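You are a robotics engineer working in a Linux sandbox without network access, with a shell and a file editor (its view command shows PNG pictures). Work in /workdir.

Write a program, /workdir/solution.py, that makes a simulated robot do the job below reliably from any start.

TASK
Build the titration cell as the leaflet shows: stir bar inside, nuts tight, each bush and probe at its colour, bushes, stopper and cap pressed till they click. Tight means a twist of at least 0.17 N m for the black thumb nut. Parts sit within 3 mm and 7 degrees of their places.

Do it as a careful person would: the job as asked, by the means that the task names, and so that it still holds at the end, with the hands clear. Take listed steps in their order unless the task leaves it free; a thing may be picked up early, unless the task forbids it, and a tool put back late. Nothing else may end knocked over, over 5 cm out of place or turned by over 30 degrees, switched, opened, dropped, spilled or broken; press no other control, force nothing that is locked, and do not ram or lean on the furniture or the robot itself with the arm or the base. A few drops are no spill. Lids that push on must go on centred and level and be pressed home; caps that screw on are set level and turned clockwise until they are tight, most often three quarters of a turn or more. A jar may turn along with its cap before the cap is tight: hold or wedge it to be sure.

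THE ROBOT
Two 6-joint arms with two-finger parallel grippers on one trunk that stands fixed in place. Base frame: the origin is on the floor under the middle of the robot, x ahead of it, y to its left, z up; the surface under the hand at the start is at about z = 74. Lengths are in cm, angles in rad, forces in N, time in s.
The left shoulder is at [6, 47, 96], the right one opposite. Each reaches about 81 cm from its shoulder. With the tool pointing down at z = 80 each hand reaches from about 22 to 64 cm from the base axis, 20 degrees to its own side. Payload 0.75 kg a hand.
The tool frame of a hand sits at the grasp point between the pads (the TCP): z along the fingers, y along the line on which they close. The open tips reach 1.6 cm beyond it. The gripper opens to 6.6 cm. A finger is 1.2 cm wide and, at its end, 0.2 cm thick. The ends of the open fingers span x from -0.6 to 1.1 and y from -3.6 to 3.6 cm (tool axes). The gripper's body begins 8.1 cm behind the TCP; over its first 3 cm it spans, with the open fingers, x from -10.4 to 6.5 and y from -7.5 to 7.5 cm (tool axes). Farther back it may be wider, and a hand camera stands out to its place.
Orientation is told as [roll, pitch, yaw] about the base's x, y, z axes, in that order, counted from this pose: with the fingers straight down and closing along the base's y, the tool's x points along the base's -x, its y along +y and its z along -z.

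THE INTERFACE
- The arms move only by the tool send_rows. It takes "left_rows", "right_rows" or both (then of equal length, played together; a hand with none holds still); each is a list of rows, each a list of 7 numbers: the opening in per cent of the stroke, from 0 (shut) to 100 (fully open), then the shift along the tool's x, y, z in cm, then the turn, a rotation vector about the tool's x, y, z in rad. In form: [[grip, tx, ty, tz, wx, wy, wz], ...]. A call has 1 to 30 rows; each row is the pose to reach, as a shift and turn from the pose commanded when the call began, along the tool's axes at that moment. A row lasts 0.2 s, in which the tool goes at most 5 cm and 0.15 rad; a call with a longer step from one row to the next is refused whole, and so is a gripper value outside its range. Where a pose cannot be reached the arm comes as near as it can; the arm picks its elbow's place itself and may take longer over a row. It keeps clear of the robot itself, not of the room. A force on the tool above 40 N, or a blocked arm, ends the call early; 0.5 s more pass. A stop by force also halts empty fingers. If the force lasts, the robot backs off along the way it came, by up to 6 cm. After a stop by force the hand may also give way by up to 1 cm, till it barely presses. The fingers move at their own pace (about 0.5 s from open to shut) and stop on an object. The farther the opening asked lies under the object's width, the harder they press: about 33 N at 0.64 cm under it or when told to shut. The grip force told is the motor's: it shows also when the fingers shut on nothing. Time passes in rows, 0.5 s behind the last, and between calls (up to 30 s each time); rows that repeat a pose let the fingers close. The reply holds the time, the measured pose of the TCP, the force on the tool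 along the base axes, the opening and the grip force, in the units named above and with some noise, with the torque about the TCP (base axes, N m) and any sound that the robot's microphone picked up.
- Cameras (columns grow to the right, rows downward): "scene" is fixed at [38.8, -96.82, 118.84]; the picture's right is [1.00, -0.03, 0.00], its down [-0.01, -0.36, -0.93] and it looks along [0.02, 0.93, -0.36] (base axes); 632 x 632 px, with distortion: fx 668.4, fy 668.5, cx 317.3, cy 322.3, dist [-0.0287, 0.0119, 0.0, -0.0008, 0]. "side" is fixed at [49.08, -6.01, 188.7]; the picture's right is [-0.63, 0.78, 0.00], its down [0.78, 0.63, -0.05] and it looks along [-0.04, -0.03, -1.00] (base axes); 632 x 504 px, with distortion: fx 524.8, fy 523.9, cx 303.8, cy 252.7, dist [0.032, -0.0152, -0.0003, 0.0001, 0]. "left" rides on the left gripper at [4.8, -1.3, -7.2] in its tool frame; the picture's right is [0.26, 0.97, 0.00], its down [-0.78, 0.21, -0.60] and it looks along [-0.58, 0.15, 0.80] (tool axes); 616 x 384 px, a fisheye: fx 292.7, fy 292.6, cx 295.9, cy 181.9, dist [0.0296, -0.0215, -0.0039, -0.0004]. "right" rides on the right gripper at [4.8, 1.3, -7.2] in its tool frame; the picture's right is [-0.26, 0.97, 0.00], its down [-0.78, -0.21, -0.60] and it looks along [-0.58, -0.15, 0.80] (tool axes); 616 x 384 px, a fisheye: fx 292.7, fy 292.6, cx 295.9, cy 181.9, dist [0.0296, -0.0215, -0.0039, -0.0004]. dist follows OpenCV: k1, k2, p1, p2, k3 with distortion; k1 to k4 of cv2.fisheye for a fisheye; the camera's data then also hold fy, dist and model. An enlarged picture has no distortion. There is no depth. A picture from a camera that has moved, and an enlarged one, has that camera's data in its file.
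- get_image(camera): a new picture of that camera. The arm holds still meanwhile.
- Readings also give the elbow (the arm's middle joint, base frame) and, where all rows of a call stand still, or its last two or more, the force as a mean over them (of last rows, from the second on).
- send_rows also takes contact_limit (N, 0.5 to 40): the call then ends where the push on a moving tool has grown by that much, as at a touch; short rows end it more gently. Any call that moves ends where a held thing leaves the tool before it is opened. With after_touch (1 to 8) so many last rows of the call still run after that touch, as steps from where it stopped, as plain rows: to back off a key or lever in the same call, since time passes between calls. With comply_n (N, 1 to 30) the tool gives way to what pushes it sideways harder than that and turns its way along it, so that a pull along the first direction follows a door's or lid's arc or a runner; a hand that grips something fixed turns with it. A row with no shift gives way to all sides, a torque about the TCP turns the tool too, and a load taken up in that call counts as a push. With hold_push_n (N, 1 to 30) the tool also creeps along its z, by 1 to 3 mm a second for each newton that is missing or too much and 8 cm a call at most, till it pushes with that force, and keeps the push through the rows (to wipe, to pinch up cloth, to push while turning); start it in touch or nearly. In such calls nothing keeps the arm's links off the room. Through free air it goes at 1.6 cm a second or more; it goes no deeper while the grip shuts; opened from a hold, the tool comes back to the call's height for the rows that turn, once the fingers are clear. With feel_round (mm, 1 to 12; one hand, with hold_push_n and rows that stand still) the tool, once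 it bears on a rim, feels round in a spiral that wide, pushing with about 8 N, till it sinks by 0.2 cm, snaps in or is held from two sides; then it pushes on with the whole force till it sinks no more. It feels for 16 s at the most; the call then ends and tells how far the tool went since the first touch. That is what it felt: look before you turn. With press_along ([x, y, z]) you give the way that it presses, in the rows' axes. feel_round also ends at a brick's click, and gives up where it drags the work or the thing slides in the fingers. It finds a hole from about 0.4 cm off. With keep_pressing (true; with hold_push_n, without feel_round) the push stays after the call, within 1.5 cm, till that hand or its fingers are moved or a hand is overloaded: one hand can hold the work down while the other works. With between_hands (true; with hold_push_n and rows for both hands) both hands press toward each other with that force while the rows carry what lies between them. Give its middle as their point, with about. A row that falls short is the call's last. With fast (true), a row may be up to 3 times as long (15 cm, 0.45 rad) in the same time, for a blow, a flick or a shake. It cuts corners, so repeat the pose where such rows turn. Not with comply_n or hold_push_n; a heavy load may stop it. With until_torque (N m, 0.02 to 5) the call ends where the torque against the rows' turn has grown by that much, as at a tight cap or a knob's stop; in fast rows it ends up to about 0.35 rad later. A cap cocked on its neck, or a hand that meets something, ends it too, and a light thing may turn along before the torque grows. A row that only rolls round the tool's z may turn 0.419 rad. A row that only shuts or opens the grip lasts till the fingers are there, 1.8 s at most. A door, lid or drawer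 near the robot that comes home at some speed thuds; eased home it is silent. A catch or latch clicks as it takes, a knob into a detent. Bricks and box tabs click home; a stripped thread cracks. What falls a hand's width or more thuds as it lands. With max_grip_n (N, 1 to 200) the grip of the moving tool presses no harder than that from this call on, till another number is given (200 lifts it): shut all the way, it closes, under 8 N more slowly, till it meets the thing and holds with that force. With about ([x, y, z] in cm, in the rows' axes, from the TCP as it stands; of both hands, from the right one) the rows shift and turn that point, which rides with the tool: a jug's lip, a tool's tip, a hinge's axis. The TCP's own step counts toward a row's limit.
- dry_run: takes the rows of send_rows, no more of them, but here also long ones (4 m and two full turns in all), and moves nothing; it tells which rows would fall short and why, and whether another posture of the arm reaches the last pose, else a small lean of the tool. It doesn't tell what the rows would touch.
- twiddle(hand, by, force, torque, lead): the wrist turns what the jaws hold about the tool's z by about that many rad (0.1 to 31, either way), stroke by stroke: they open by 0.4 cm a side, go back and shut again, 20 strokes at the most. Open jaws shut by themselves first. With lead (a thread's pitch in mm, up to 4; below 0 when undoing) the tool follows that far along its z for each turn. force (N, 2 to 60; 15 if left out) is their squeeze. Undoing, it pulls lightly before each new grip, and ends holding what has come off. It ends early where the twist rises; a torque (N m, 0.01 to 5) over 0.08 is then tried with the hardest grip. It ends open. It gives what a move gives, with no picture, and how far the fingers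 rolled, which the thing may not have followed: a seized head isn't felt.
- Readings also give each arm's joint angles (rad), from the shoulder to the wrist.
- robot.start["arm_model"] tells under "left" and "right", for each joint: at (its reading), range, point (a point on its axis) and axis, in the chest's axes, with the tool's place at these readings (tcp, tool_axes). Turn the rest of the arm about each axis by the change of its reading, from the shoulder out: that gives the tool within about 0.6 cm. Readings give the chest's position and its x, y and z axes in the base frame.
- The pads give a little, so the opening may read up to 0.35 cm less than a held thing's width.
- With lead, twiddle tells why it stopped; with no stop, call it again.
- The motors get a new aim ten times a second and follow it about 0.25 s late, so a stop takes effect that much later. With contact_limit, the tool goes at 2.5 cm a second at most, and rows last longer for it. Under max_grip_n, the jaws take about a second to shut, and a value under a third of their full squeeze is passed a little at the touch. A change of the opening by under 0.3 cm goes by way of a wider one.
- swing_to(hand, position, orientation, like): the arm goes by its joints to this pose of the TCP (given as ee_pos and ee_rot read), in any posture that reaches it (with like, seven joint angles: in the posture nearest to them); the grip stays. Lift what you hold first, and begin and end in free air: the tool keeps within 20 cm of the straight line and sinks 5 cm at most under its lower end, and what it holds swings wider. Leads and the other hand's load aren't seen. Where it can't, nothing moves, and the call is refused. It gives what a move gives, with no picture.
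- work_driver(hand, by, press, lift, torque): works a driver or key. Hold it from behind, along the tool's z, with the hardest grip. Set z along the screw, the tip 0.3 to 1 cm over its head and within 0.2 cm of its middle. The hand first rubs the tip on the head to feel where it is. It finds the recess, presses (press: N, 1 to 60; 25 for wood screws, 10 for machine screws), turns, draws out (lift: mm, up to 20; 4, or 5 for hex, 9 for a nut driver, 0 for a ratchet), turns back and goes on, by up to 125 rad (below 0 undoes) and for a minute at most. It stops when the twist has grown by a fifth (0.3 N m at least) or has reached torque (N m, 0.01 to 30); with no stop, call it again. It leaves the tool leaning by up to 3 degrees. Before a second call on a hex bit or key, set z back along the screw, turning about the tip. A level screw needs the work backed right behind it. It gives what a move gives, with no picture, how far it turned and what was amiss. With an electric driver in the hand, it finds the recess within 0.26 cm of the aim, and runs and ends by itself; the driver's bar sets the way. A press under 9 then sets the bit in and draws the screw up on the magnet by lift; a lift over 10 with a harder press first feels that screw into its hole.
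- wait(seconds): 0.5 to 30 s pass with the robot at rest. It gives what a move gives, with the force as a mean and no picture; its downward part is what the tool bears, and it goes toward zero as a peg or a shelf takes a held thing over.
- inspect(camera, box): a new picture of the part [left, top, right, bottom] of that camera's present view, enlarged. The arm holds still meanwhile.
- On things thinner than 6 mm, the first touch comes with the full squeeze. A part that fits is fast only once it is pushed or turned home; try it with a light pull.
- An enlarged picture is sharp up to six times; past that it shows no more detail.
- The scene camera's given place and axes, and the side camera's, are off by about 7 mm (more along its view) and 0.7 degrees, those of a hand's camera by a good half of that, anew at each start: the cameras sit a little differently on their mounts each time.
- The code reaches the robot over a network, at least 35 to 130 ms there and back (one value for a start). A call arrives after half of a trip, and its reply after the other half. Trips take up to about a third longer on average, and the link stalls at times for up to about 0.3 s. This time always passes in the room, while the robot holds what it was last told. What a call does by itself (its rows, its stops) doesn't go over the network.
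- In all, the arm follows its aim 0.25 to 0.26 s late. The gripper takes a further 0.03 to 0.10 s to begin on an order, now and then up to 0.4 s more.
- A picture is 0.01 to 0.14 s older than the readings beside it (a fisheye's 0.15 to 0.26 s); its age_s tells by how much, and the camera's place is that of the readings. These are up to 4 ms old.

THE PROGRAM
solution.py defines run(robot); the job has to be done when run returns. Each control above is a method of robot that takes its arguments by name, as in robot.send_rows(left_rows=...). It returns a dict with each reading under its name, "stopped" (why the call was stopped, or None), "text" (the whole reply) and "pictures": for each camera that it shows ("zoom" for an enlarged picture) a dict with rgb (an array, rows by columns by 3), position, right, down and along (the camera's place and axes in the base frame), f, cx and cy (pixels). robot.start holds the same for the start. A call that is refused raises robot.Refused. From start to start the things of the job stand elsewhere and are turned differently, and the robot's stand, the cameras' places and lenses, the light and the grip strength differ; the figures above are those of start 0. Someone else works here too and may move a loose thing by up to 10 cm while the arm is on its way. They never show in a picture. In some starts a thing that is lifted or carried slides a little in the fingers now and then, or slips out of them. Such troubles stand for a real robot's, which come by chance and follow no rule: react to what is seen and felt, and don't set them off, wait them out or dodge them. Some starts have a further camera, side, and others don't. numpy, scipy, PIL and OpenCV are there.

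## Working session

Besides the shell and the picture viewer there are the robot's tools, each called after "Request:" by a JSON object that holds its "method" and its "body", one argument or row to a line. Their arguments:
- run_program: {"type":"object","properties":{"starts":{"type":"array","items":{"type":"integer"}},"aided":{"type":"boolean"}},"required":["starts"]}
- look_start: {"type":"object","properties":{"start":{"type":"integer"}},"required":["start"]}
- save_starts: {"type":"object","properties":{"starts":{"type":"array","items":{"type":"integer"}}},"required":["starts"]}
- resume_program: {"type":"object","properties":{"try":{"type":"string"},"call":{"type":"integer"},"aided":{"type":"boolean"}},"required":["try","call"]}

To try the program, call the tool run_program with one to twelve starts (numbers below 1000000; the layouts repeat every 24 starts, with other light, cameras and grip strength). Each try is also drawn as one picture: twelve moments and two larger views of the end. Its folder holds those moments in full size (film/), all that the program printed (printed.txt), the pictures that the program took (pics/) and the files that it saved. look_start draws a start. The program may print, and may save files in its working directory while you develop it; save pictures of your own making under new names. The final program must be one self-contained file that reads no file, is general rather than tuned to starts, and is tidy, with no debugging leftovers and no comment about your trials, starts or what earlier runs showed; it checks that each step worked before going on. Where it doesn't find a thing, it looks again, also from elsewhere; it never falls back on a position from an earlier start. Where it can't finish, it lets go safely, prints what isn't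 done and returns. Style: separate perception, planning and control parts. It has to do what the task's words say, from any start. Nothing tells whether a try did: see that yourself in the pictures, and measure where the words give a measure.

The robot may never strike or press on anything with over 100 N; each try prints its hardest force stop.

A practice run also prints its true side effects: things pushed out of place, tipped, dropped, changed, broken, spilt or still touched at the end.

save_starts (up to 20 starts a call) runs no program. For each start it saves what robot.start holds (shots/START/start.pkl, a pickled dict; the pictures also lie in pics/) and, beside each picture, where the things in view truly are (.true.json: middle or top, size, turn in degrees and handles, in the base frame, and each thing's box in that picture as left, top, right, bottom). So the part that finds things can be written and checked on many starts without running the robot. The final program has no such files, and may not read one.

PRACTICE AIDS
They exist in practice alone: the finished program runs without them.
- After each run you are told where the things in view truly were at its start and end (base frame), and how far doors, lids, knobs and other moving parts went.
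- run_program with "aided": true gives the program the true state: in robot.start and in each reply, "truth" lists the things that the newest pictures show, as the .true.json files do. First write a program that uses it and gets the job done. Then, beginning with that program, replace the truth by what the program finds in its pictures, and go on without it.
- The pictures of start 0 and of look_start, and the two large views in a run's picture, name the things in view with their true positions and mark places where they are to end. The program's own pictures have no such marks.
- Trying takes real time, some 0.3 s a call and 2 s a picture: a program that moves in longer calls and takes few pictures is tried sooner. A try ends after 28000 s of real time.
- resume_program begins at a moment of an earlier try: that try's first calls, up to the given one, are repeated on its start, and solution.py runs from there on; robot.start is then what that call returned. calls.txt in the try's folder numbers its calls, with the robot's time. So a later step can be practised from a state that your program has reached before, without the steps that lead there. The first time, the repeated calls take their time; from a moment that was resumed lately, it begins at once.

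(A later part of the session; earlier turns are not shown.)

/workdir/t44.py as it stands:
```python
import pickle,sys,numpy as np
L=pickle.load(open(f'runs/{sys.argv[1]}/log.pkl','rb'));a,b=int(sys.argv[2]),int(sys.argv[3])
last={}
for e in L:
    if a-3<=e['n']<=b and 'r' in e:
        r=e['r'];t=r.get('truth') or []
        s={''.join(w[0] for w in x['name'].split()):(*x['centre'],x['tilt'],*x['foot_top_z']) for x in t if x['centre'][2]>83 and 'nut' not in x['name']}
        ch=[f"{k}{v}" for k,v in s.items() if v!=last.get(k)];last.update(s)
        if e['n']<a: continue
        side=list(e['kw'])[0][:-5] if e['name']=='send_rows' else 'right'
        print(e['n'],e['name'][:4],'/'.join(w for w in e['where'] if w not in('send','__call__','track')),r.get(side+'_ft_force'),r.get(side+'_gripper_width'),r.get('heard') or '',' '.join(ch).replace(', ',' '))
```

```bash
cd /workdir; cat src/h_job.py
```

```text
# ======================================================================================
# The job
# ======================================================================================

ATTEMPTS = 10
MOVES = 12                  # how many carries and looks one attempt at a part may take
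STANDOFF = 2.5              # how far the fingers rise off a part that they have fitted
SEARCH_RADIUS = 0.12        # how far round its aim a part is tried that keeps missing its seat
# Forces in N, downward and outward. A firm press through a probe can pop its bush; light ones
# click it in again.
TOUCH = (0.5, 0)
LIGHT_PRESSES = [TOUCH, (3, 0), (0.5, -2), (3, 0), (0.5, 2), (3, 0)]
FIRM_PRESSES = [TOUCH, (3, 0), (6, 0), *LIGHT_PRESSES, (10, 0), *LIGHT_PRESSES]
FURTHER_ROUNDS = [LIGHT_PRESSES, FIRM_PRESSES] * 2 + [LIGHT_PRESSES] * 4
LIGHT_GRIP, FIRM_GRIP = 6.0, 28.0       # N; the fingers slip on a nut before its thread strips
TIGHT, AMPLY_TIGHT = 0.21, 0.28         # N m, with room for the error of the reading
FIRM_STROKES = 9
NEARLY_DOWN = 0.04
TURNING_PLAY = 1.0


class Job:
    """Builds the cell, part by part."""

    def __init__(self, robot):
        self.link = Link(robot)
        self.arms = self.link.arms
        self.world = World()
        self.sight = Sight(self.link, self.arms, self.world)
        self.planner = Planner(self.arms, self.world)
        self.leg = None         # the leg last begun
        self.latches_due = 0    # the count of latches once the part at hand is fast
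        self.undone = {part.name: "is not in place" for part in self.world.parts}

    def run(self):
        try:
            self.persist(self.explore)
            self.assemble()
        except Trouble as trouble:
            print(f"Giving up: {trouble}")
        self.withdraw()
        for name, fault in self.undone.items():
            print(f"Not done: the {name} {fault}")

    def assemble(self):
        for step in self.world.steps:
            parts = self.planner.in_order(step)
            for part in parts:
                self.install(part)
            if parts[0].kind is NUT:
                self.clamp(*parts)

    def install(self, part):
        self.latches_due = self.link.latches + part.kind.clicks
        self.persist(self.fit, part)
        if part.kind is NUT:
            self.undone[part.name] = "is not tight"
        elif self.link.latches < self.latches_due:
            self.undone[part.name] = "was not heard to click"
        else:
            del self.undone[part.name]
        debug("snap", self, part.name)

    def persist(self, action, *arguments):
        """Does an action, and takes it up again from where things stand after each trouble."""
        patience = ATTEMPTS
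        while True:
            try:
                return action(*arguments)
            except Trouble as trouble:
                debug("say", "TROUBLE", trouble)
                self.take_stock()
                patience -= ATTEMPTS / 2 if isinstance(trouble, Loss) else 1
                if patience <= 0:
                    raise

    def take_stock(self):
        """Lets things come to rest, and notes what the hands have lost."""
        self.link("wait", seconds=1.5)
        for arm in self.arms:
            if arm.load and not arm.holds(arm.load):
                arm.load.lose(arm.tool(PAD))
                arm.load = None
            elif not arm.load and arm.opening == 0.0:
                arm.open_to(arm.width + RELEASE_PLAY)

    def withdraw(self):
        """Puts back what a hand still holds, and takes both hands clear."""
        for arm in self.arms:
            try:
                if arm.load:
                    self.set_down(arm, self.leg.start.pose, self.leg.start.rise)
                if self.world.cell.pose:
                    self.stand_by(arm)
            except Trouble as trouble:
                print(f"The {arm.side} hand is not clear: {trouble}")

    # Getting about

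    def cross(self, arm, goal):
        """Takes an arm, over all that stands in its way, to a posture; False if it finds no way."""
        for rise, over in self.planner.swings(arm, goal):
            if np.abs(rise - arm.q).max() > 0.01:
                arm.track(arm.linkage.straight_way(arm.q, rise))
            if arm.swing(over):
                arm.track(arm.linkage.straight_way(arm.q, goal))
                return True
        return False

    def travel(self, arm, goal):
        """Takes an arm to a posture in free air; if need be, the other one makes way."""
        if not (self.cross(arm, goal)
                or self.cross(arm.other, self.planner.aside(arm.other)) and self.cross(arm, goal)):
            raise Trouble(f"the {arm.side} arm finds no way")

    def is_watching(self, arm):
        return np.linalg.norm(arm.tool.p - arm.linkage.tool(self.planner.watching(arm)).p) < 2.0

    def stand_by(self, arm):
        if not self.is_watching(arm):
            self.travel(arm, self.planner.watching(arm))

    def reach(self, arm, tool):
        """Takes an arm to a tool pose, once the other one looks on."""
        self.stand_by(arm.other)
        twist = np.abs(arm.tool.twist_to(tool))
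        if arm.is_adrift or max(twist[:2]) > 1.5 or max(twist[3:]) > 0.2:
            self.travel(arm, arm.linkage.solve(tool.p, tool.R))
        elif twist[2] > 1.0:
            arm.glide(arm.tool.raised(tool.p[2] - arm.tool.p[2]))

    # Looking

    def look_from(self, arm, postures):
        views = []
        for posture in postures:
            self.travel(arm, posture)
            if arm.opening < STROKE:
                arm.open_to(STROKE)
            views.append(self.sight.take(arm))
        return views

    def explore(self):
        """Finds the cell, calibrates both arms on it, and finds the parts."""
        self.find_cell()
        views = []
        for arm in self.arms:
            self.stand_by(arm.other)
            own = self.look_from(arm, self.planner.tour(arm))
            self.sight.calibration.learn(arm, own)
            if self.sight.calibration.count(arm) < 3:
                raise Trouble(f"the {arm.side} hand's camera does not show the cell")
            views += own
        debug("explored", self, views)
        self.sight.survey([placed(view) for view in views])
        debug("snap", self, "survey")
        for part in self.world.parts:
            if part.pose is None:
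                self.find(part)

    def find_cell(self):
        if self.sight.find_cell(self.sight.take_scene(), 0.012):
            return
        for arm in self.arms:
            if self.sight.find_cell(self.look_from(arm, [self.planner.overview(arm)])[0], 0.05):
                return
        raise Loss("the cell is nowhere to be seen")

    def find(self, part):
        """Looks for a part near where it last was, and then all over the table."""
        for place in self.planner.haunts(part):
            arm = min(self.arms, key=lambda arm: flat_distance(arm.linkage.shoulder, place))
            self.stand_by(arm.other)
            views = self.look_from(arm, self.planner.round_trip(arm, place))
            self.sight.retrieve(part, views, place)
            debug("found", self, part, views)
            if part.pose:
                return
        raise Loss(f"the {part.name} is nowhere to be seen")

    def gauge(self, arm, part):
        if not self.is_watching(arm.other):
            self.cross(arm.other, self.planner.watching(arm.other))
        if not self.sight.gauge(arm, part):
            if arm.load is not part and not part.fitted:
                part.lose(part.middle)
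            raise Trouble(f"the {part.name} does not show at its seat")

    # Carrying

    def fit(self, part):
        """Brings a part to its own place, by way of other places if it has to."""
        for _ in range(MOVES):
            if any(arm.load for arm in self.arms):
                self.deliver(self.leg)
            elif part.pose is None:
                self.find(part)
            elif not part.is_started:
                self.pick(part)
            elif part.kind is BAR or self.secure(self.leg):
                part.fitted = True
                return
        raise Trouble(f"the {part.name} gets no nearer to its place")

    def pick(self, part):
        leg = self.approach(part)
        if np.linalg.norm(leg.start.pose.twist_to(part.pose)[3:]) > 0.15:
            leg = self.approach(part)
        part.tried.append(leg.pick)
        self.grasp(leg.arm, part, leg.hold)
        part.tried.pop()
        leg.arm.glide(leg.arm.tool.raised(leg.start.rise))

    def approach(self, part):
        """Plans a part's way, takes a hand over it and looks at it closely; gives the first leg."""
        legs = self.planner.route(part)
        if not legs:
            part.doubt()
            raise Trouble(f"there is no way to bring the {part.name} to its place")
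        leg = self.leg = legs[0]
        debug("say", "leg", part.name, [(l.arm.side, round(np.degrees(np.pi - l.pick.tilt)), round(l.cost, 1)) for l in legs])
        self.reach(leg.arm, leg.pick.raised(HOVER))
        leg.arm.open_to(part.kind.width + PICK_PLAY)
        if not self.sight.spot(leg.arm, part):
            part.tried.append(leg.pick)
            part.doubt()
            raise Trouble(f"the {part.name} is not where it was")
        return leg

    def grasp(self, arm, part, hold):
        """Comes down on a part from over it, and takes it in a given hold."""
        tool = part.pose @ hold.inverse()
        arm.glide(tool.raised(max(arm.tool.p[2] - tool.p[2] - 1.0, 1.0)), tool)
        arm.settle(tool, PAD, spread((0.13, 0.13, 0.15), 0.03))
        arm.shut()
        debug("grip", arm.width, hold.twist_to(arm.tool.inverse() @ part.pose))
        if not arm.holds(part):
            part.doubt()
            raise Trouble(f"the fingers missed the {part.name}")
        hold = arm.tool.inverse() @ part.pose
        arm.load, arm.hold = part, hold.shifted(-hold(part.kind.mark) * [0, 1, 0])

    def release(self, arm, rise):
        """Lets go of the load without pulling at it, and rises."""
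        part = arm.load
        arm.press(arm.q, *TOUCH)
        part.pose, arm.load = arm.tool @ arm.hold, None
        arm.open_to(part.kind.width + RELEASE_PLAY)
        arm.glide(arm.tool.raised(rise))

    def set_down(self, arm, pose, rise, sink=0.2):
        part, tool = arm.load, pose @ arm.hold.inverse()
        self.reach(arm, tool.raised(rise))
        arm.glide(tool.raised(-sink), pace=1.0)
        self.release(arm, rise)
        part.pose = pose

    def deliver(self, leg):
        """Takes the load to the end of a leg, and lets go of it there."""
        arm, part = leg.arm, leg.arm.load
        if not leg.end.is_last:
            self.set_down(arm, leg.goal, leg.end.rise)
        elif part.kind is BAR:
            self.set_down(arm, leg.goal, leg.end.rise, sink=0.0)
            part.lose(part.home.p)
        else:
            self.reach(arm, (leg.goal @ arm.hold.inverse()).raised(leg.end.rise))
            self.gauge(arm, part)
            self.enter(arm)
            self.push_home(arm, FIRM_PRESSES)

    # Fitting

    def secure(self, leg):
        """Checks a part in its seat, and presses it anew till it is seen and heard to be home."""
        arm, part = leg.arm, leg.end.part
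        self.reach(arm, (part.pose @ leg.hold.inverse()).raised(STANDOFF))
        for presses in [*FURTHER_ROUNDS, None]:
            self.gauge(arm, part)
            debug("say", "  at", part.home_for(part.pose).twist_to(part.pose)[:5], part.is_down, self.link.latches - self.latches_due)
            if part.is_down and (self.link.latches >= self.latches_due or not presses):
                part.pose = part.pose if part.host is self.world.cell else part.home_for(part.pose)
                return True
            if not part.is_started:
                return False
            if presses:
                presses = presses if part.is_down else FIRM_PRESSES
                arm.open_to(part.kind.width + RELEASE_PLAY)
                self.grasp(arm, part, leg.hold)
                self.push_home(arm, presses)
        raise Trouble(f"the {part.name} does not go home")

    def enter(self, arm):
        """Starts the load into its seat; the shoulder alone takes it over the last of the way."""
        part, kind = arm.load, arm.load.kind
        if part.misses > 1:
            arm.hold = arm.hold @ Pose(rot_z(2.4 * part.misses) @ [SEARCH_RADIUS, 0, 0])
        tip = arm.hold.p
        mouth = arm.line_to(arm.over_seat(kind.entry), 9.0)[-1]
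        lift = np.eye(6)[1] / arm.linkage.jacobian(mouth, arm.linkage.tool(mouth)(tip))[2, 1]
        poise = arm.bias @ arm.linkage.tool(mouth + 0.4 * lift)
        arm.glide(poise)
        arm.settle(poise, tip, spread((0.06, 0.06, 0.25), (0.02, 0.02, 0.008 if kind is LID else 0.1)), 6)
        down = arm.q - lift * (arm.height - kind.entry + 0.2)
        arm.track([(arm.q + down) / 2, down])
        debug("enter", self, arm)
        for depth in (0.8, 1.4):
            arm.glide(arm.over_seat(kind.entry - depth), pace=0.3)
            debug("enter", self, arm)
            if arm.height < kind.entry - 0.35:
                return
        part.misses += 1
        raise Trouble(f"the {part.name} does not go into its seat")

    def push_home(self, arm, presses):
        """Takes the load down its seat in stages, presses it till it is home, and lets go."""
        part, kind = arm.load, arm.load.kind
        for height in np.arange(kind.thread + 0.1, arm.height - 0.3, 1.6)[::-1]:
            arm.glide(arm.over_seat(height), pace=0.5)
            debug("enter", self, arm)
            if arm.height > height + 1.0:
                arm.glide(arm.over_seat(arm.height), pace=0.5)
                self.gauge(arm, part)
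                if not part.is_started:
                    raise Trouble(f"the {part.name} has missed its seat")
                break
        else:
            seated = arm.line_to(arm.over_seat(kind.thread), 9.0)[-1]
            for force, outward in presses:
                arm.press(seated, force, outward)
                debug("enter", self, arm)
                if self.link.latches >= self.latches_due and (
                        kind.clicks or arm.height < kind.thread + 0.1 or force > 5):
                    break
        self.release(arm, STANDOFF)
        part.pose = part.home_for(part.pose).raised(np.clip(part.height_of(part.pose), 0.0, kind.entry - 0.2))

    # Screwing

    def clamp(self, first, second):
        """Tightens both nuts; the second is run down beforehand, so that the lid stays level."""
        self.persist(self.run_down, second, NEARLY_DOWN)
        for nut in (first, second):
            self.persist(self.tighten, nut)
            del self.undone[nut.name]
            debug("snap", self, nut.name)

    def tighten(self, nut):
        """Runs a nut down its thread, wrenches it tight and checks that it is down."""
        arm, tools = self.run_down(nut, -NEARLY_DOWN)
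        twist = self.wrench(arm, nut, tools[:len(tools) // 2 + 4][-8:])
        arm.glide(arm.tool.raised(STANDOFF))
        self.gauge(arm, nut)
        if twist < TIGHT or nut.height_of(nut.pose) > NUT.thread / 2:
            raise Trouble(f"the {nut.name} is not tight")
        nut.pose = nut.home

    def run_down(self, nut, end):
        """Turns a nut down to a height on its thread, with a light grip that slips once it is snug.

        Gives the arm that did it, and its tool poses of a stroke.
        """
        arm, tools = self.planner.stroke(nut)
        self.reach(arm, tools[0].raised(STANDOFF + NUT.thread))
        arm.open_to(NUT.width + TURNING_PLAY)
        self.gauge(arm, nut)
        height, nut.pose = max(nut.height_of(nut.pose), 0.0), nut.home
        debug("say", "  height", round(height, 2))
        arm.glide(tools[0].raised(height + 0.8))
        arm.settle(tools[0].raised(height), PAD, spread(0.15, 0.03))
        heights = np.arange(height, end, -THREAD_PITCH * STROKE_STEP / (2 * np.pi))
        for k in range(0, len(heights), len(tools) - 1):
            stroke = [tool.raised(max(heights[k], 0.0)) for tool in tools[:len(heights) - k + 1]]
            self.take_nut(arm, nut, LIGHT_GRIP)
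            arm.glide(*stroke[1:])
            arm.open_to(NUT.width + TURNING_PLAY)
            arm.glide(*stroke[-2::-1])
        return arm, tools

    def wrench(self, arm, nut, tools):
        """Turns a snug nut on in small steps; gives the twist that at least three of them have met.

        What the joints' friction shows as twist is first read in the same steps with open fingers.
        """
        def twist_at(tool):
            arm.glide(tool)
            return arm.torque[2]

        (lead, start, *steps), twists = tools, [0.0] * 3
        arm.glide(lead, start)
        friction = np.maximum([twist_at(tool) for tool in steps], 0.0)
        debug("say", "  friction", arm.side, friction)
        for _ in range(FIRM_STROKES):
            arm.glide(lead, start)
            self.take_nut(arm, nut, FIRM_GRIP)
            for tool, idle in zip(steps, friction):
                debug("twist", self, arm, nut, idle, tool is steps[0])
                twists = heapq.nlargest(3, [*twists, twist_at(tool) - idle])
                if min(twists) > AMPLY_TIGHT:
                    break
            debug("twist", self, arm, nut, idle, False)
            arm.open_to(NUT.width + TURNING_PLAY)
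            if min(twists) > AMPLY_TIGHT:
                break
        return min(twists)

    def take_nut(self, arm, nut, grip):
        arm.shut(grip)
        if not arm.holds(nut):
            raise Trouble(f"the fingers missed the {nut.name}")


def run(robot):
    Job(robot).run()
```

```bash
cd /workdir; cat runs/030_start4/dev.txt | cut -c1-200 | tail -70; python3 t44.py 030_start4 214 240 | cut -c1-220
```

```text
leg left thumb nut [('left', 28, np.float64(3.9))]
  spot#6 left thumb nut 0.92
   grip 2.33 [ 0.037 -0.09   0.09   0.003 -0.002  0.006]
  gauge#7 left thumb nut [0.89 0.97 0.95 0.99]
  enter h 0.93 [ 0.06 -0.04 -0.42 -0.3   0.  ] F [-10.8  10.2   2. ] T [0.02 0.1  0.  ] w 2.33
  enter h 0.58 [-0.08  0.03  0.17  0.18 -0.  ] F [ 4.3 -4.2 13.3] T [ 0.43  0.29 -0.03] w 2.32
  enter h 0.60 [-0.04  0.01  0.1   0.14 -0.  ] F [-6.5  6.5  5.4] T [-0.19 -0.26  0.07] w 2.32
  gauge#8 left thumb nut [0.9  0.96 0.92 1.  ]
  at [-0.   0.   0.6  0.  -0. ] True 0
[161] t=242 cpu=41 left thumb nut
leg right thumb nut [('left', 10, np.float64(3.9)), ('right', 28, np.float64(3.6))]
  spot#9 right thumb nut 0.91
   grip 2.38 [ 0.205 -0.022 -0.05  -0.001  0.017 -0.002]
leg right thumb nut [('right', 28, np.float64(3.6))]
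  spot#10 right thumb nut 0.86
   grip 2.32 [ 0.181 -0.058 -0.042 -0.002  0.004 -0.005]
  gauge#11 right thumb nut [0.88 0.96 0.95 0.98]
  enter h 1.07 [-0.05 -0.08 -0.17 -0.11  0.  ] F [-0.5 -0.2  4.7] T [-0.16  0.23 -0.04] w 2.36
  enter h 0.66 [-0.12 -0.06 -0.08  0.38 -0.  ] F [0.1 0.2 7.3] T [-0.14  0.26 -0.03] w 2.35
  enter h 0.66 [-0.13 -0.07 -0.19  0.45 -0.  ] F [9.3 6.8 8.7] T [-0.14  0.27 -0.05] w 2.35
  gauge#12 right thumb nut [0.92 0.99 0.97 1.  ]
  at [ 0.05  0.02  0.6  -0.   -0.  ] True 0
[214] t=302 cpu=50 right thumb nut
  gauge#13 right thumb nut [0.94 0.97 0.95 0.99]
  height 0.6
  HEARD 229 thud send_rows ['run_down', 'open_to', 'send', '__call__']
TROUBLE the fingers missed the right thumb nut
  gauge#14 right thumb nut [0.15 0.95 0.93 0.97]
  gauge#15 right thumb nut [0.05 0.94 0.93 0.96]
TROUBLE the right thumb nut does not show at its seat
  gauge#16 right thumb nut [0.14 0.95 0.94 0.97]
  gauge#17 right thumb nut [0.06 0.95 0.95 0.96]
TROUBLE the right thumb nut does not show at its seat
  gauge#18 right thumb nut [0.15 0.96 0.95 0.98]
  gauge#19 right thumb nut [0.07 0.96 0.95 0.98]
TROUBLE the right thumb nut does not show at its seat
  gauge#20 right thumb nut [0.16 0.95 0.94 0.98]
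  gauge#21 right thumb nut [0.04 0.95 0.94 0.97]
TROUBLE the right thumb nut does not show at its seat
  gauge#22 right thumb nut [0.13 0.95 0.93 0.97]
  gauge#23 right thumb nut [0.05 0.95 0.95 0.97]
TROUBLE the right thumb nut does not show at its seat
  gauge#24 right thumb nut [0.14 0.95 0.93 0.98]
  gauge#25 right thumb nut [0.06 0.96 0.94 0.97]
TROUBLE the right thumb nut does not show at its seat
  gauge#26 right thumb nut [0.14 0.95 0.93 0.98]
  gauge#27 right thumb nut [0.06 0.95 0.94 0.97]
TROUBLE the right thumb nut does not show at its seat
  gauge#28 right thumb nut [0.15 0.95 0.95 0.97]
  gauge#29 right thumb nut [0.06 0.96 0.95 0.97]
TROUBLE the right thumb nut does not show at its seat
  gauge#30 right thumb nut [0.17 0.95 0.94 0.97]
  gauge#31 right thumb nut [0.05 0.96 0.95 0.97]
TROUBLE the right thumb nut does not show at its seat
Giving up: the right thumb nut does not show at its seat
Not done: the left thumb nut is not tight
Not done: the right thumb nut is not tight
Not done: the blue bush is not in place
Not done: the orange bush is not in place
Not done: the green bush is not in place
Not done: the red bush is not in place
Not done: the yellow bush is not in place
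Not done: the stopper is not in place
Not done: the blue probe is not in place
Not done: the yellow probe is not in place
Not done: the green probe is not in place
Not done: the red probe is not in place
Not done: the orange probe is not in place
Not done: the cap is not in place
end 290 t=409 23:35:29
214 insp gauge/gauge/look_at_seat/zoom None None  
215 send travel/cross [1.4, 1.4, -7.3] 3.32  
216 swin reach/travel/cross/swing [-17.5, -11.7, -3.9] 3.32  
217 send travel/cross [17.4, 12.0, 1.0] 3.32  
218 send persist/run_down/open_to [14.7, 10.7, 0.9] 3.53  
219 insp gauge/gauge/look_at_seat/zoom None None  
220 insp gauge/gauge/look_at_seat/zoom None None  
221 send run_down/glide [21.5, 15.1, 0.7] 3.53  
222 send run_down/settle [22.8, 14.7, -1.3] 3.53  
223 send run_down/settle [-16.4, -11.2, -2.9] 3.53  
224 send run_down/settle [24.8, 17.4, -0.1] 3.53  
225 send run_down/settle [-20.1, -12.1, -2.8] 3.53  
226 send run_down/settle [9.0, 5.1, -0.2] 3.53  
227 send run_down/take_nut/shut [-17.0, -10.9, -4.5] 2.46  
228 send run_down/glide [12.4, 8.2, 7.0] 2.43  
229 send persist/run_down/open_to [7.6, 6.0, 2.7] 3.49 thud 
230 send run_down/glide [4.4, 2.2, 3.1] 3.49  
231 send run_down/take_nut/shut [-9.0, -5.3, -0.7] 0.56  
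232 wait assemble/clamp/persist/take_stock [-7.8, -4.6, 0.6] 0.56  
233 send persist/take_stock/open_to [-16.1, -8.5, -3.0] 1.35  
234 send reach/glide [19.3, 12.3, -1.2] 1.35  
235 send persist/run_down/open_to [16.8, 10.6, -1.4] 3.44  
236 insp gauge/gauge/look_at_seat/zoom None None  
237 insp gauge/gauge/look_at_seat/zoom None None  
238 insp gauge/gauge/look_at_seat/zoom None None  
239 insp gauge/gauge/look_at_seat/zoom None None  
240 wait assemble/clamp/persist/take_stock [13.7, 8.9, -2.4] 3.44  
```

```bash
cd /workdir; cat src/g_control.py; cat src/f_planning.py
```

```text
# ======================================================================================
# Control: moving an arm with soft, sticking joints
# ======================================================================================

# How far a joint's aim leads its angle while that falls and while it rises: a fixed part
# in rad, and a part for each N m of the arm's weight on the joint.
LEAD_FALLING = np.array([[-0.7, -2.8, -8.2, -4.8, -6.4, -5.0], [0, -4.6, -2.5, -19, 0, 0]]) * 1e-3
LEAD_RISING = np.array([[0.7, -2.0, 12.6, 4.8, 6.7, 5.0], [0, -0.5, -3.4, -19, -14, 0]]) * 1e-3
STIFFNESS = np.array([43.0, 250.0, 230.0, 20.0, 50.0, 10.0])     # N m per rad
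LANDING_NOISE = np.array([1.5, 2.5, 3.0, 2.5, 2.5, 2.5]) * 1e-3
LEAST_STEP = 4e-4


class Trouble(Exception):
    """Something went wrong that the step at hand cannot mend by itself."""


class Refusal(Trouble):
    """The robot would not do what it was asked."""


class Loss(Trouble):
    """A thing is nowhere to be seen."""


class Link:
    """Passes calls to the robot, hands the readings to the arms and counts the clicks heard."""

    def __init__(self, robot):
        self.robot, self.start, self.latches = robot, robot.start, 0
        self.arms = [Arm(self, "left"), Arm(self, "right")]
        self.arms[0].other, self.arms[1].other = self.arms[::-1]

    def __call__(self, control, **arguments):
        try:
            reply = getattr(self.robot, control)(**arguments)
        except self.robot.Refused as refusal:
            raise Refusal(str(refusal)) from refusal
        for arm in self.arms:
            if f"{arm.side}_ee_pos" in reply:
                arm.note(reply)
        heard = str(reply.get("heard"))
        self.latches += heard.count("snap") + heard.count("click") - heard.count("pop")
        return reply


class Arm:
    """One arm. reading and aim are the robot's joint angles, q the true ones."""

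    def __init__(self, link, side):
        start = link.start
        self.link, self.side = link, side
        self.signs = np.array([-1, 1, 1, -1, 1, -1]) if side == "left" else np.ones(6)
        self.linkage = Linkage(np.add(start["chest position"], start["arm_model"][side]["point"][1]))
        self.offsets, self.bias = np.zeros(6), Pose()
        self.trim = np.zeros((2, 6))
        self.other, self.load, self.hold = None, None, None
        self.note(start)
        self.aim, self.opening = self.reading, STROKE
        self.is_adrift = False      # after a stop, the aim is known only roughly till the next swing
        self.told_mount = self.linkage.tool(self.reading).inverse() @ View(start["pictures"][side]).told
        self.mount = self.told_mount

    def note(self, reply):
        def told(name):
            return np.array(reply[f"{self.side}_{name}"], float)

        tool = Pose(told("ee_pos"), Rotation.from_euler("xyz", told("ee_rot")).as_matrix() @ HAND_DOWN)
        angles = np.delete(told("joint angles"), 2) * self.signs
        self.reading = self.linkage.approach(angles, tool, ORIGIN, spread(0.01, 1e-3), 1e-3)
        self.width, self.torque = float(told("gripper_width")), told("wrist_torque")

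    def holds(self, part):
        return abs(self.width + 0.1 - part.kind.width) < 0.4

    def take_up(self, reply, aim):
        """Checks the reply to a move toward an aim."""
        self.aim = aim
        if reply["stopped"]:
            self.aim, self.is_adrift = self.aim_for(self.q, np.zeros(6)), True
            raise Trouble(reply["stopped"])
        if self.load and not self.holds(self.load):
            raise Trouble(f"the {self.load.name} has slipped")

    @property
    def q(self):
        return self.reading + self.offsets

    @property
    def tool(self):
        return self.bias @ self.linkage.tool(self.q)

    @property
    def camera(self):
        return self.tool @ self.mount

    @property
    def height(self):
        """How far the load is over its seat."""
        return self.load.height_of(self.tool @ self.hold)

    def over_seat(self, height):
        """The tool pose that holds the load a height over its seat."""
        home = self.load.home_for(self.tool @ self.hold)
        return home.shifted(home.axis * height) @ self.hold.inverse()

    def camera_at(self, reading):
        return self.linkage.tool(reading + self.offsets) @ self.mount

    def bodies(self):
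        return [body.at(self.bias @ body.pose)
                for body in self.linkage.bodies(self.q, self.width, self.side)]

    def leads(self, q):
        """How far the aims lead the joints while these fall and while they rise."""
        load = np.array([np.ones(6), self.linkage.weight_torques(q)])
        return (np.array([LEAD_FALLING, LEAD_RISING]) * load).sum(1) + self.trim

    def aim_for(self, q, step):
        """The aim that brings each joint to q by a step, or leaves it at rest."""
        falling, rising = self.leads(q)
        share = (1 + np.sign(step) * (np.abs(step) > LEAST_STEP)) / 2
        return q - self.offsets + falling + share * (rising - falling)

    def send(self, aims, **options):
        """Plays joint aims as rows."""
        rows, last = [], self.aim
        for aim in aims:
            twist = self.linkage.tool(last).twist_to(self.linkage.tool(aim))
            count = int(max(np.linalg.norm(twist[:3]) / 4.0, np.linalg.norm(twist[3:]) / 0.145)) + 1
            rows += list(np.linspace(last, aim, count + 1)[1:])
            last = aim
        for first in range(0, len(rows), 30):
            origin = self.linkage.tool(self.aim).inverse()
            steps = [origin @ self.linkage.tool(aim) for aim in rows[first:first + 30]]
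            grip = 100 * self.opening / STROKE
            table = [[float(value) for value in (grip, *step.p, *rot_log(step.R))] for step in steps]
            reply = self.link("send_rows", **{f"{self.side}_rows": table}, **options)
            self.take_up(reply, rows[first:first + 30][-1])

    def track(self, path):
        """Follows true joint angles and comes to rest at the last."""
        aims = [self.aim_for(q, q - before) for before, q in zip([self.q, *path], path)]
        self.send(aims + aims[-1:])

    def swing(self, q, splits=2):
        """Goes to true joint angles through free air, in parts if need be; False if refused."""
        aim = self.aim_for(q, q - self.q)
        tool = self.linkage.tool(aim)
        try:
            reply = self.link(
                "swing_to", hand=self.side, position=tool.p.tolist(),
                orientation=Rotation.from_matrix(tool.R @ HAND_DOWN).as_euler("xyz").tolist(),
                like=np.insert(aim * self.signs, 2, 0.0).tolist())
        except Refusal:
            return splits > 0 and all(self.swing(stop, splits - 1) for stop in ((self.q + q) / 2, q))
        self.bias, self.trim, self.is_adrift = Pose(), self.trim / 2, False
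        self.take_up(reply, aim)
        return True

    def line_to(self, goal, pace, q=None):
        """Joint angles along a straight line to a tool pose, pace cm apart."""
        goal, path = self.bias.inverse() @ goal, [self.q if q is None else q]
        start = self.linkage.tool(path[0])
        twist = start.twist_to(goal)
        count = int(max(np.linalg.norm(twist[:3]) / pace, np.linalg.norm(twist[3:]) / 0.135)) + 1
        for share in np.arange(1, count + 1) / count:
            tool = self.linkage.within_reach(start.toward(goal, share))
            path.append(self.linkage.approach(path[-1], tool, ORIGIN, spread(0.005, 0.002), 0.1))
        return path[1:]

    def glide(self, *goals, pace=2.0):
        path = []
        for goal in goals:
            path += self.line_to(goal, pace, path[-1] if path else None)
        self.track(path)

    def step_to(self, goal, point, tolerance):
        """The step of those joints that bring a point of the tool surest to its goal.

        Each joint that moves lands a little off, so the others are better left at rest.
        """
        at = self.tool @ Pose(point)
        miss = at.twist_to(goal @ Pose(point)) / tolerance
        jacobian = self.linkage.jacobian(self.q, self.bias.inverse()(at.p)) / tolerance[:, None]
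        best = (np.inf, None)
        for moving in grid(*[(0, 1)] * 6)[1:]:
            columns = jacobian * moving
            step = np.linalg.solve(columns.T @ columns + np.eye(6) / 0.1 ** 2, columns.T @ miss)
            risk = ((columns @ step - miss) ** 2).sum() + ((columns * LANDING_NOISE) ** 2).sum()
            best = min(best, (risk, step), key=lambda option: option[0])
        return best[1], np.linalg.norm(miss)

    def settle(self, goal, point, tolerance, tries=5):
        """Trims the tool, in free air, till a point of it is within a tolerance of its goal."""
        for _ in range(tries):
            step, miss = self.step_to(goal, point, np.array(tolerance))
            debug("settle", miss, (self.tool @ Pose(point)).twist_to(goal @ Pose(point)), step)
            if miss < 1.0:
                return
            target = self.q + step
            self.track([target])
            for sense, trim in zip((-1, 1), self.trim):
                trim += 0.5 * np.clip(target - self.q, -0.008, 0.008) * (sense * step > -LEAST_STEP)

    def press(self, q, force, outward=0.0):
        """Bears down and outward through the load with forces, in N, without leaving a posture."""
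        jacobian = self.linkage.jacobian(q, self.linkage.tool(q)(self.hold.p))
        torques = rot_z(q[0]) @ [outward, 0.0, -force] @ jacobian[:3] / 100
        aim = self.aim_for(q, np.sign(torques)) + torques / STIFFNESS
        self.send([(self.aim + aim) / 2, aim, aim])

    def open_to(self, width):
        self.opening = min(width, STROKE)
        self.send([self.aim])

    def shut(self, force=200.0):
        self.opening = 0.0
        self.send([self.aim], max_grip_n=force)
# ======================================================================================
# Planning: where to look from, how to hold a part and which way to carry it
# ======================================================================================

# Heights over the table at which the hand may travel, each with the gap that it must keep there.
TRAVEL_LEVELS = [*((level, 2.5) for level in (4, 7, 10, 13, 15.5, 18, 20.5, 24)), (28, 1.0)]
HOVER = 3.5                 # how far over a part on the table the hand waits
PICK_PLAY, RELEASE_PLAY = 1.8, 0.8      # how much wider than a part the fingers open
LEG_COST = 4.0
STROKE_STEP = 0.12         # rad between the tool poses that turn a nut
SPINS = rot_z(np.arange(24) * np.pi / 12)


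def gap_between(moving, fixed, most):
    return min(most, *(a.gap_to(b, most) for a in moving for b in fixed))


def clearance(moving, fixed, most):
    """The least gap between two lists of bodies, or of the first above the table."""
    return min(gap_between(moving, fixed, most), *(body.bottom - TABLE for body in moving))


def excess(value, limit):
    return np.maximum(value - limit, 0.0)


def pinch(lean, heading, at, floor):
    """The tool pose with the pads over a point and the fingertips just at a floor."""
    R = leaning(lean, heading)
    lowest = (at_height(FINGER_TIP, FINGERTIP[2]) @ R[2]).min()
    return Pose([*(at - R @ PAD)[:2], floor - lowest], R)


@lru_cache(maxsize=None)
def grasps(kind):
    """Tool poses in a part's frame; spinning them about its axis gives all the ways to hold it."""
    leans, (low, high) = np.radians([0, 10, 20, 28, 35, 42, 48, 54, 62, 70]), kind.band
    floors = [] if kind is BAR else np.arange(low, max(high - 1.2, low + 0.1), 0.7)
    found = [pinch(lean, 0.0, ORIGIN, floor) for lean in leans for floor in floors]
    if "lying" in kind.rests:
        rest = kind.rests["lying"]
        found += [rest.inverse() @ pinch(lean, heading, rest(kind.mark), 0.15)
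                  for lean in leans[:7] for heading in (0.0, np.pi)]
    if "overturned" in kind.rests:
        floor = kind.length - high + 0.3
        found += [kind.rests["overturned"].inverse() @ pinch(lean, 0.0, ORIGIN, floor)
                  for lean in leans[2:8]]
    return found


def strain(q):
    """How ill postures suit fine work: near a limit, stretched, or with the wrist in line."""
    bend = q[..., 2] - ELBOW_STRAIGHT
    cost = ((excess(0.75, bend) / 0.35) ** 2 + 3.0 * excess(0.35, np.abs(q[..., 4]))
            + 0.2 * q[..., 3] ** 2 + 0.1 * q[..., 5] ** 2)
    feasible = (bend > 0.3) & ((q > JOINT_LOW + 0.12) & (q < JOINT_HIGH - 0.12)).all(-1)
    return np.where(feasible, cost, np.inf)


class Place:
    """A pose of a part, with the cost of each way to hold it there: by arm, grasp and spin.

    The part comes or goes straight up by rise. Costs grow as ways are checked for room.
    """

    def __init__(self, planner, part, pose, rise, play, extra=0.0):
        self.planner, self.part, self.pose, self.rise, self.play = planner, part, pose, rise, play
        ways = grasps(part.kind)
        self.R = pose.R @ SPINS @ np.array([way.R for way in ways])[:, None]
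        self.p = pose(np.einsum("sij,gj->gsi", SPINS, [way.p for way in ways]))
        self.cost = np.full((len(planner.arms), *self.p.shape[:2]), np.inf)
        self.checked, self.is_last = set(), False
        level = (np.abs(self.R[..., 2, 1]) < 0.1) & (self.R[..., 2, 2] < -0.25)
        p, R = self.p[level], self.R[level]
        hand = planner.hand_cost(p, R) + extra
        for cost, arm in zip(self.cost, planner.arms):
            low = arm.linkage.solve(p, R)
            high = arm.linkage.solve(p + UP * rise, R, low)
            flips = np.where(low[:, 4] * high[:, 4] > 0, (low[:, 3] - high[:, 3]) ** 2, np.inf)
            cost[level] = hand + flips + (strain(low) + strain(high)) / 2

    def tool(self, way):
        return Pose(self.p[way[1:]], self.R[way[1:]])

    def check(self, way):
        """Adds what the things nearby cost a way; True if that had been done before."""
        if way in self.checked:
            return True
        self.checked.add(way)
        arm, part = self.planner.arms[way[0]], self.part
        fixed = self.planner.obstacles(arm, part, idle=True)
        for height in (0.0, 0.35, self.rise / 2, self.rise):
            tool = self.tool(way).raised(height)
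            fingers, *rest = arm.linkage.bodies(arm.linkage.solve(tool.p, tool.R),
                                                part.kind.width + self.play, arm.side)
            near, far = clearance([fingers], fixed, 0.5), clearance(rest, [*fixed, part.at(self.pose)], 2.5)
            if near < 0.05 or far < 0.6:
                self.cost[way] = np.inf
                return False
            if height == 0.35:
                self.cost[way] += 4.0 * (0.5 - near) + 0.6 * (2.5 - far) - 0.2
        return False


class Leg:
    """The cheapest way to carry a part from one place to another in one hold."""

    def __init__(self, start, end):
        self.start, self.end = start, end
        sides = start.part.kind.sides or len(SPINS)
        a, b = (place.cost.reshape(*place.cost.shape[:2], sides, -1) for place in (start, end))
        total = a.min(2) + b.min(2)
        arm, grasp, turn = map(int, np.unravel_index(total.argmin(), total.shape))
        self.ways = [(arm, grasp, int(side[arm, grasp, :, turn].argmin()) * total.shape[2] + turn)
                     for side in (a, b)]
        self.cost, self.arm = total[arm, grasp, turn] + LEG_COST, start.planner.arms[arm]

    def check(self):
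        return self.start.check(self.ways[0]) and self.end.check(self.ways[1])

    @property
    def pick(self):
        return self.start.tool(self.ways[0])

    @property
    def hold(self):
        """The part's pose in the tool's frame."""
        return self.pick.inverse() @ self.start.pose

    @property
    def goal(self):
        """The part's pose at the end."""
        return self.end.tool(self.ways[1]) @ self.hold


def ranked(routes):
    """The legs of the open ones among some routes, each a list of places, the cheapest first."""
    heap = [(0.0, k) for k in range(len(routes))]
    while heap:
        known, k = heapq.heappop(heap)
        legs = [Leg(a, b) for a, b in zip(routes[k], routes[k][1:])]
        cost = sum(leg.cost for leg in legs)
        if cost < np.inf:
            if cost <= known + 1e-9 and all(leg.check() for leg in legs):
                yield legs
            else:
                heapq.heappush(heap, (cost, k))


def cheapest(routes):
    return next(ranked(routes), [])


class Planner:
    """Chooses postures and ways for the arms from what is known of the world."""

    def __init__(self, arms, world):
        self.arms, self.world = arms, world

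    def viewing(self, arm, target, distance, slant, lean, swerve=0.0):
        """Joint angles from which the camera sees a target, slanting from straight down."""
        heading = bearing(target - arm.linkage.shoulder) + swerve
        R = leaning(lean, heading)
        eye = target - distance * leaning(slant, heading)[:, 2]
        tool = arm.linkage.within_reach(Pose(eye - R @ arm.mount.p, R))
        return arm.linkage.solve(tool.p, tool.R)

    def watching(self, arm):
        """The posture in which an idle arm looks on."""
        return self.viewing(arm, self.world.cell.pose.p + UP * 12.0, 35.0, 1.15, 0.95)

    def aside(self, arm):
        """A posture on the arm's own side, out of the other one's way."""
        return self.viewing(arm, np.array([36.0, 0.8 * arm.linkage.shoulder[1], TABLE]), 38.0, 0.35, 0.1)

    def overview(self, arm):
        """A posture from which the middle of the table shows."""
        return self.viewing(arm, np.array([50.0, 0.0, TABLE]), 48.0, 0.7, 0.6)

    def tour(self, arm):
        """Postures from which to see the cell from all round, and the arm's half of the table."""
        cell, side = self.world.cell.pose.p, np.sign(arm.linkage.shoulder[1])
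        near = [(34, 0.8, 0.5, 0.0), (27, 0.55, 0.25, 0.55), (27, 0.95, 0.7, 0.55),
                (24, 0.95, 0.7, 0.0), (27, 0.95, 0.7, -0.55), (27, 0.55, 0.25, -0.55)]
        far = [(6, 27), (-12, 31), (-12, 12)]
        return ([self.viewing(arm, cell + UP * 6.0, distance, slant, lean, swerve * side)
                 for distance, slant, lean, swerve in near]
                + [self.viewing(arm, cell + [x, y * side, 0], 33.0, 0.35, 0.1) for x, y in far])

    def round_trip(self, arm, place):
        """Postures from which to see what lies around a place on the table."""
        return [self.viewing(arm, place, distance, slant, slant - 0.3, swerve)
                for distance, slant, swerve in ((30, 0.3, 0.0), (29, 0.6, 0.6), (29, 0.6, -0.6))]

    def haunts(self, part):
        """The places on the table round which to look for a part, the likeliest first."""
        places = list(self.world.cell.pose.p + at_height(
            [[-12, 22], [3, 22], [-15, -3], [-12, -27], [5, -27]], 0.0))
        if part.last_seen is None:
            return places
        places.sort(key=lambda place: flat_distance(place, part.last_seen))
        return [np.array([*part.last_seen[:2], TABLE]), *places]

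    def in_order(self, parts):
        """The parts of a step, with the seats farthest from the rack's arm first."""
        shoulder = self.arms[1].linkage.shoulder
        return sorted(parts, key=lambda part: -flat_distance(part.home.p, shoulder))

    def obstacles(self, arm, load=None, idle=False):
        """What an arm must keep clear of; with idle, the other arm is taken to be looking on."""
        other = arm.other
        bodies = other.linkage.bodies(self.watching(other), STROKE, other.side) if idle else other.bodies()
        return [body for body in (*self.world.bodies, *bodies, BENCH) if body is not load]

    def hand_cost(self, p, R):
        """What tool poses cost for their lean, for lying low and for nearing the leaflet."""
        corners = p[:, None] + np.einsum("nij,cj->nci", R, PALM.hull.corners)
        height = corners[..., 2] - TABLE
        limit = np.maximum(self.world.cell.pose.p[0] + 12.0, p[:, :1] + 1.0)
        behind = (corners[..., 0] - 0.3 * height - limit).max(1)
        cost = (1.5 * (np.arccos(np.minimum(-R[:, 2, 2], 1.0)) - 0.5) ** 2 + 0.3 * excess(3.0, height.min(1))
                + excess(behind, 0.0))
        return np.where((height.min(1) > 0.6) & (behind < 3.0), cost, np.inf)

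    def goals(self, part):
        """The places that count as a part's own: for the bar, any low over the vessel's floor."""
        if part.kind is not BAR:
            return [Place(self, part, part.home, part.kind.entry + 1.2, RELEASE_PLAY)]
        goals = []
        for arm, ahead, slope, fall in itertools.product(self.arms, (0.8, 1.5, 2.2), (0.0, 0.35, 0.7),
                                                         np.arange(0.3, 4.5, 0.6)):
            heading = rot_z(bearing(part.home.p - arm.linkage.shoulder))
            pose = Pose(part.home.p, heading) @ Pose([ahead, 0, 0], rot_y(np.pi / 2 + slope)) @ Pose(-BAR.mark)
            pose = pose.raised(part.home.p[2] + fall - part.at(pose).bottom)
            goals.append(Place(self, part, pose, POST_TOP - VESSEL_FLOOR, RELEASE_PLAY,
                               fall + slope + 0.3 * ahead))
        return goals

    def relays(self, part, rests):
        """Free places on the table where a part may be set down and taken anew, by spot."""
        kind, ground = part.kind, self.world.ground
        others = np.vstack([body.pose(body.shape.skin[::4]) for body in self.world.bodies
                            if body is not part]) * [1, 1, 0] + UP * (TABLE + 0.5)
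        room, spots = (1.5 if kind is LID else 3.5), []
        for at in [part.pose.p[:2], *(ground.middle[:2] + grid(span(20, 5), span(45, 5)))]:
            near = others[np.linalg.norm(others[:, :2] - at, axis=1) < kind.shape.hull.radius * 2 + room]
            poses = [Pose([*at, TABLE], rot_z(yaw + part.pose.yaw)) @ kind.rests[rest] for rest in rests
                     for yaw in np.arange(12 if kind.sides == 1 or rest == "lying" else 1) * np.pi / 6]
            spots.append([Place(self, part, pose, HOVER, PICK_PLAY) for pose in poses
                          if ground.distance(pose(kind.shape.hull.corners)).max() < 1.0
                          and kind.shape.hull.distance(pose.inverse()(near)).min(initial=room) >= room])
        return spots

    def route(self, part):
        """The legs by which a part gets to its own place."""
        kind = part.kind
        racked = "racked" in kind.rests and part.pose.tilt < 0.5
        start = Place(self, part, part.pose, kind.entry + 0.8 if racked else HOVER, PICK_PLAY)
        for tool in part.tried:
            start.cost[:, (start.R * tool.R).sum((-1, -2)) > 2.85] += 2.0
        goals = self.goals(part)
        for goal in goals:
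            goal.is_last = True
        routes = [[start, goal] for goal in goals]
        legs = cheapest(routes)
        if racked or legs and legs[0].cost < 2 * LEG_COST + 2.0:
            return legs
        goals = [legs[0].end for legs in itertools.islice(ranked([[goal] * 2 for goal in goals]), 12)]
        upright = kind.stands and part.pose.tilt < 2.0
        spots = self.relays(part, ["upright" if upright else "lying"])
        legs = cheapest(routes + [[start, relay, goal] for spot in spots for relay in spot for goal in goals])
        if legs:
            return legs
        spots = self.relays(part, [rest for rest in kind.rests if rest in ("upright", "lying")])
        return cheapest([[start, first, second, goal] for spot in spots for goal in goals[:1]
                         for first, second in itertools.permutations(spot, 2)])

    def stroke(self, nut):
        """The arm that can turn a nut farthest in one go, and its tool poses for that, clockwise."""
        strokes = []
        for arm, lean in itertools.product(self.arms, np.radians(np.arange(5, 56, 5))):
            at, tools = nut.home.p, []
            ahead = bearing(at - arm.linkage.shoulder)
            for sense in (-1, 1):
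                tools.reverse()
                q = arm.linkage.solve(at, leaning(lean, ahead))
                for turn in np.arange(sense > 0, 14) * STROKE_STEP * -sense:
                    tool = pinch(lean, ahead - turn, at, at[2] + NUT.band[0])
                    before, q = q, arm.linkage.solve(tool.p + UP * 0.6, tool.R, q)
                    if (strain(q) + self.hand_cost(tool.p[None], tool.R[None])[0] > 2.0
                            or abs(q[4]) < 0.25 or turn and np.abs(q - before).max() > 0.3):
                        break
                    tools.append(tool)
            strokes.append((len(tools) * np.cos(lean), arm, tools[::-1]))
        return max(strokes, key=lambda stroke: stroke[0])[1:]

    def swings(self, arm, goal):
        """Pairs of postures over the arm's own and over a goal, with a clear swing between."""
        def moving(q):
            bodies = arm.linkage.bodies(q, max(arm.width, arm.opening), arm.side)
            return bodies + ([arm.load.at(bodies[0].pose @ arm.hold)] if arm.load else [])

        def lifted(q, level):
            height = max(0.0, TABLE + level - min(body.bottom for body in moving(q)))
            tool = arm.linkage.within_reach(arm.linkage.tool(q).raised(height))
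            return arm.linkage.solve(tool.p, tool.R, q) if height else q

        def passes_other(a, b, gap):
            return all(gap_between(moving(q), other, 1.0) > gap for q in arm.linkage.straight_way(a, b))

        fixed, other = self.obstacles(arm, arm.load), arm.other.bodies()
        least = gap_between(moving(arm.q), other, 0.6) - 0.1
        for level, gap in TRAVEL_LEVELS:
            a, b = lifted(arm.q, level), lifted(goal, level)
            way = np.linspace(a, b, int(np.abs(b - a) @ [25, 25, 15, 5, 5, 3]) + 3)
            if (all(clearance(moving(q), fixed, gap) >= gap for q in way)
                    and passes_other(arm.q, a, least) and passes_other(b, goal, 0.5)):
                yield a, b
```

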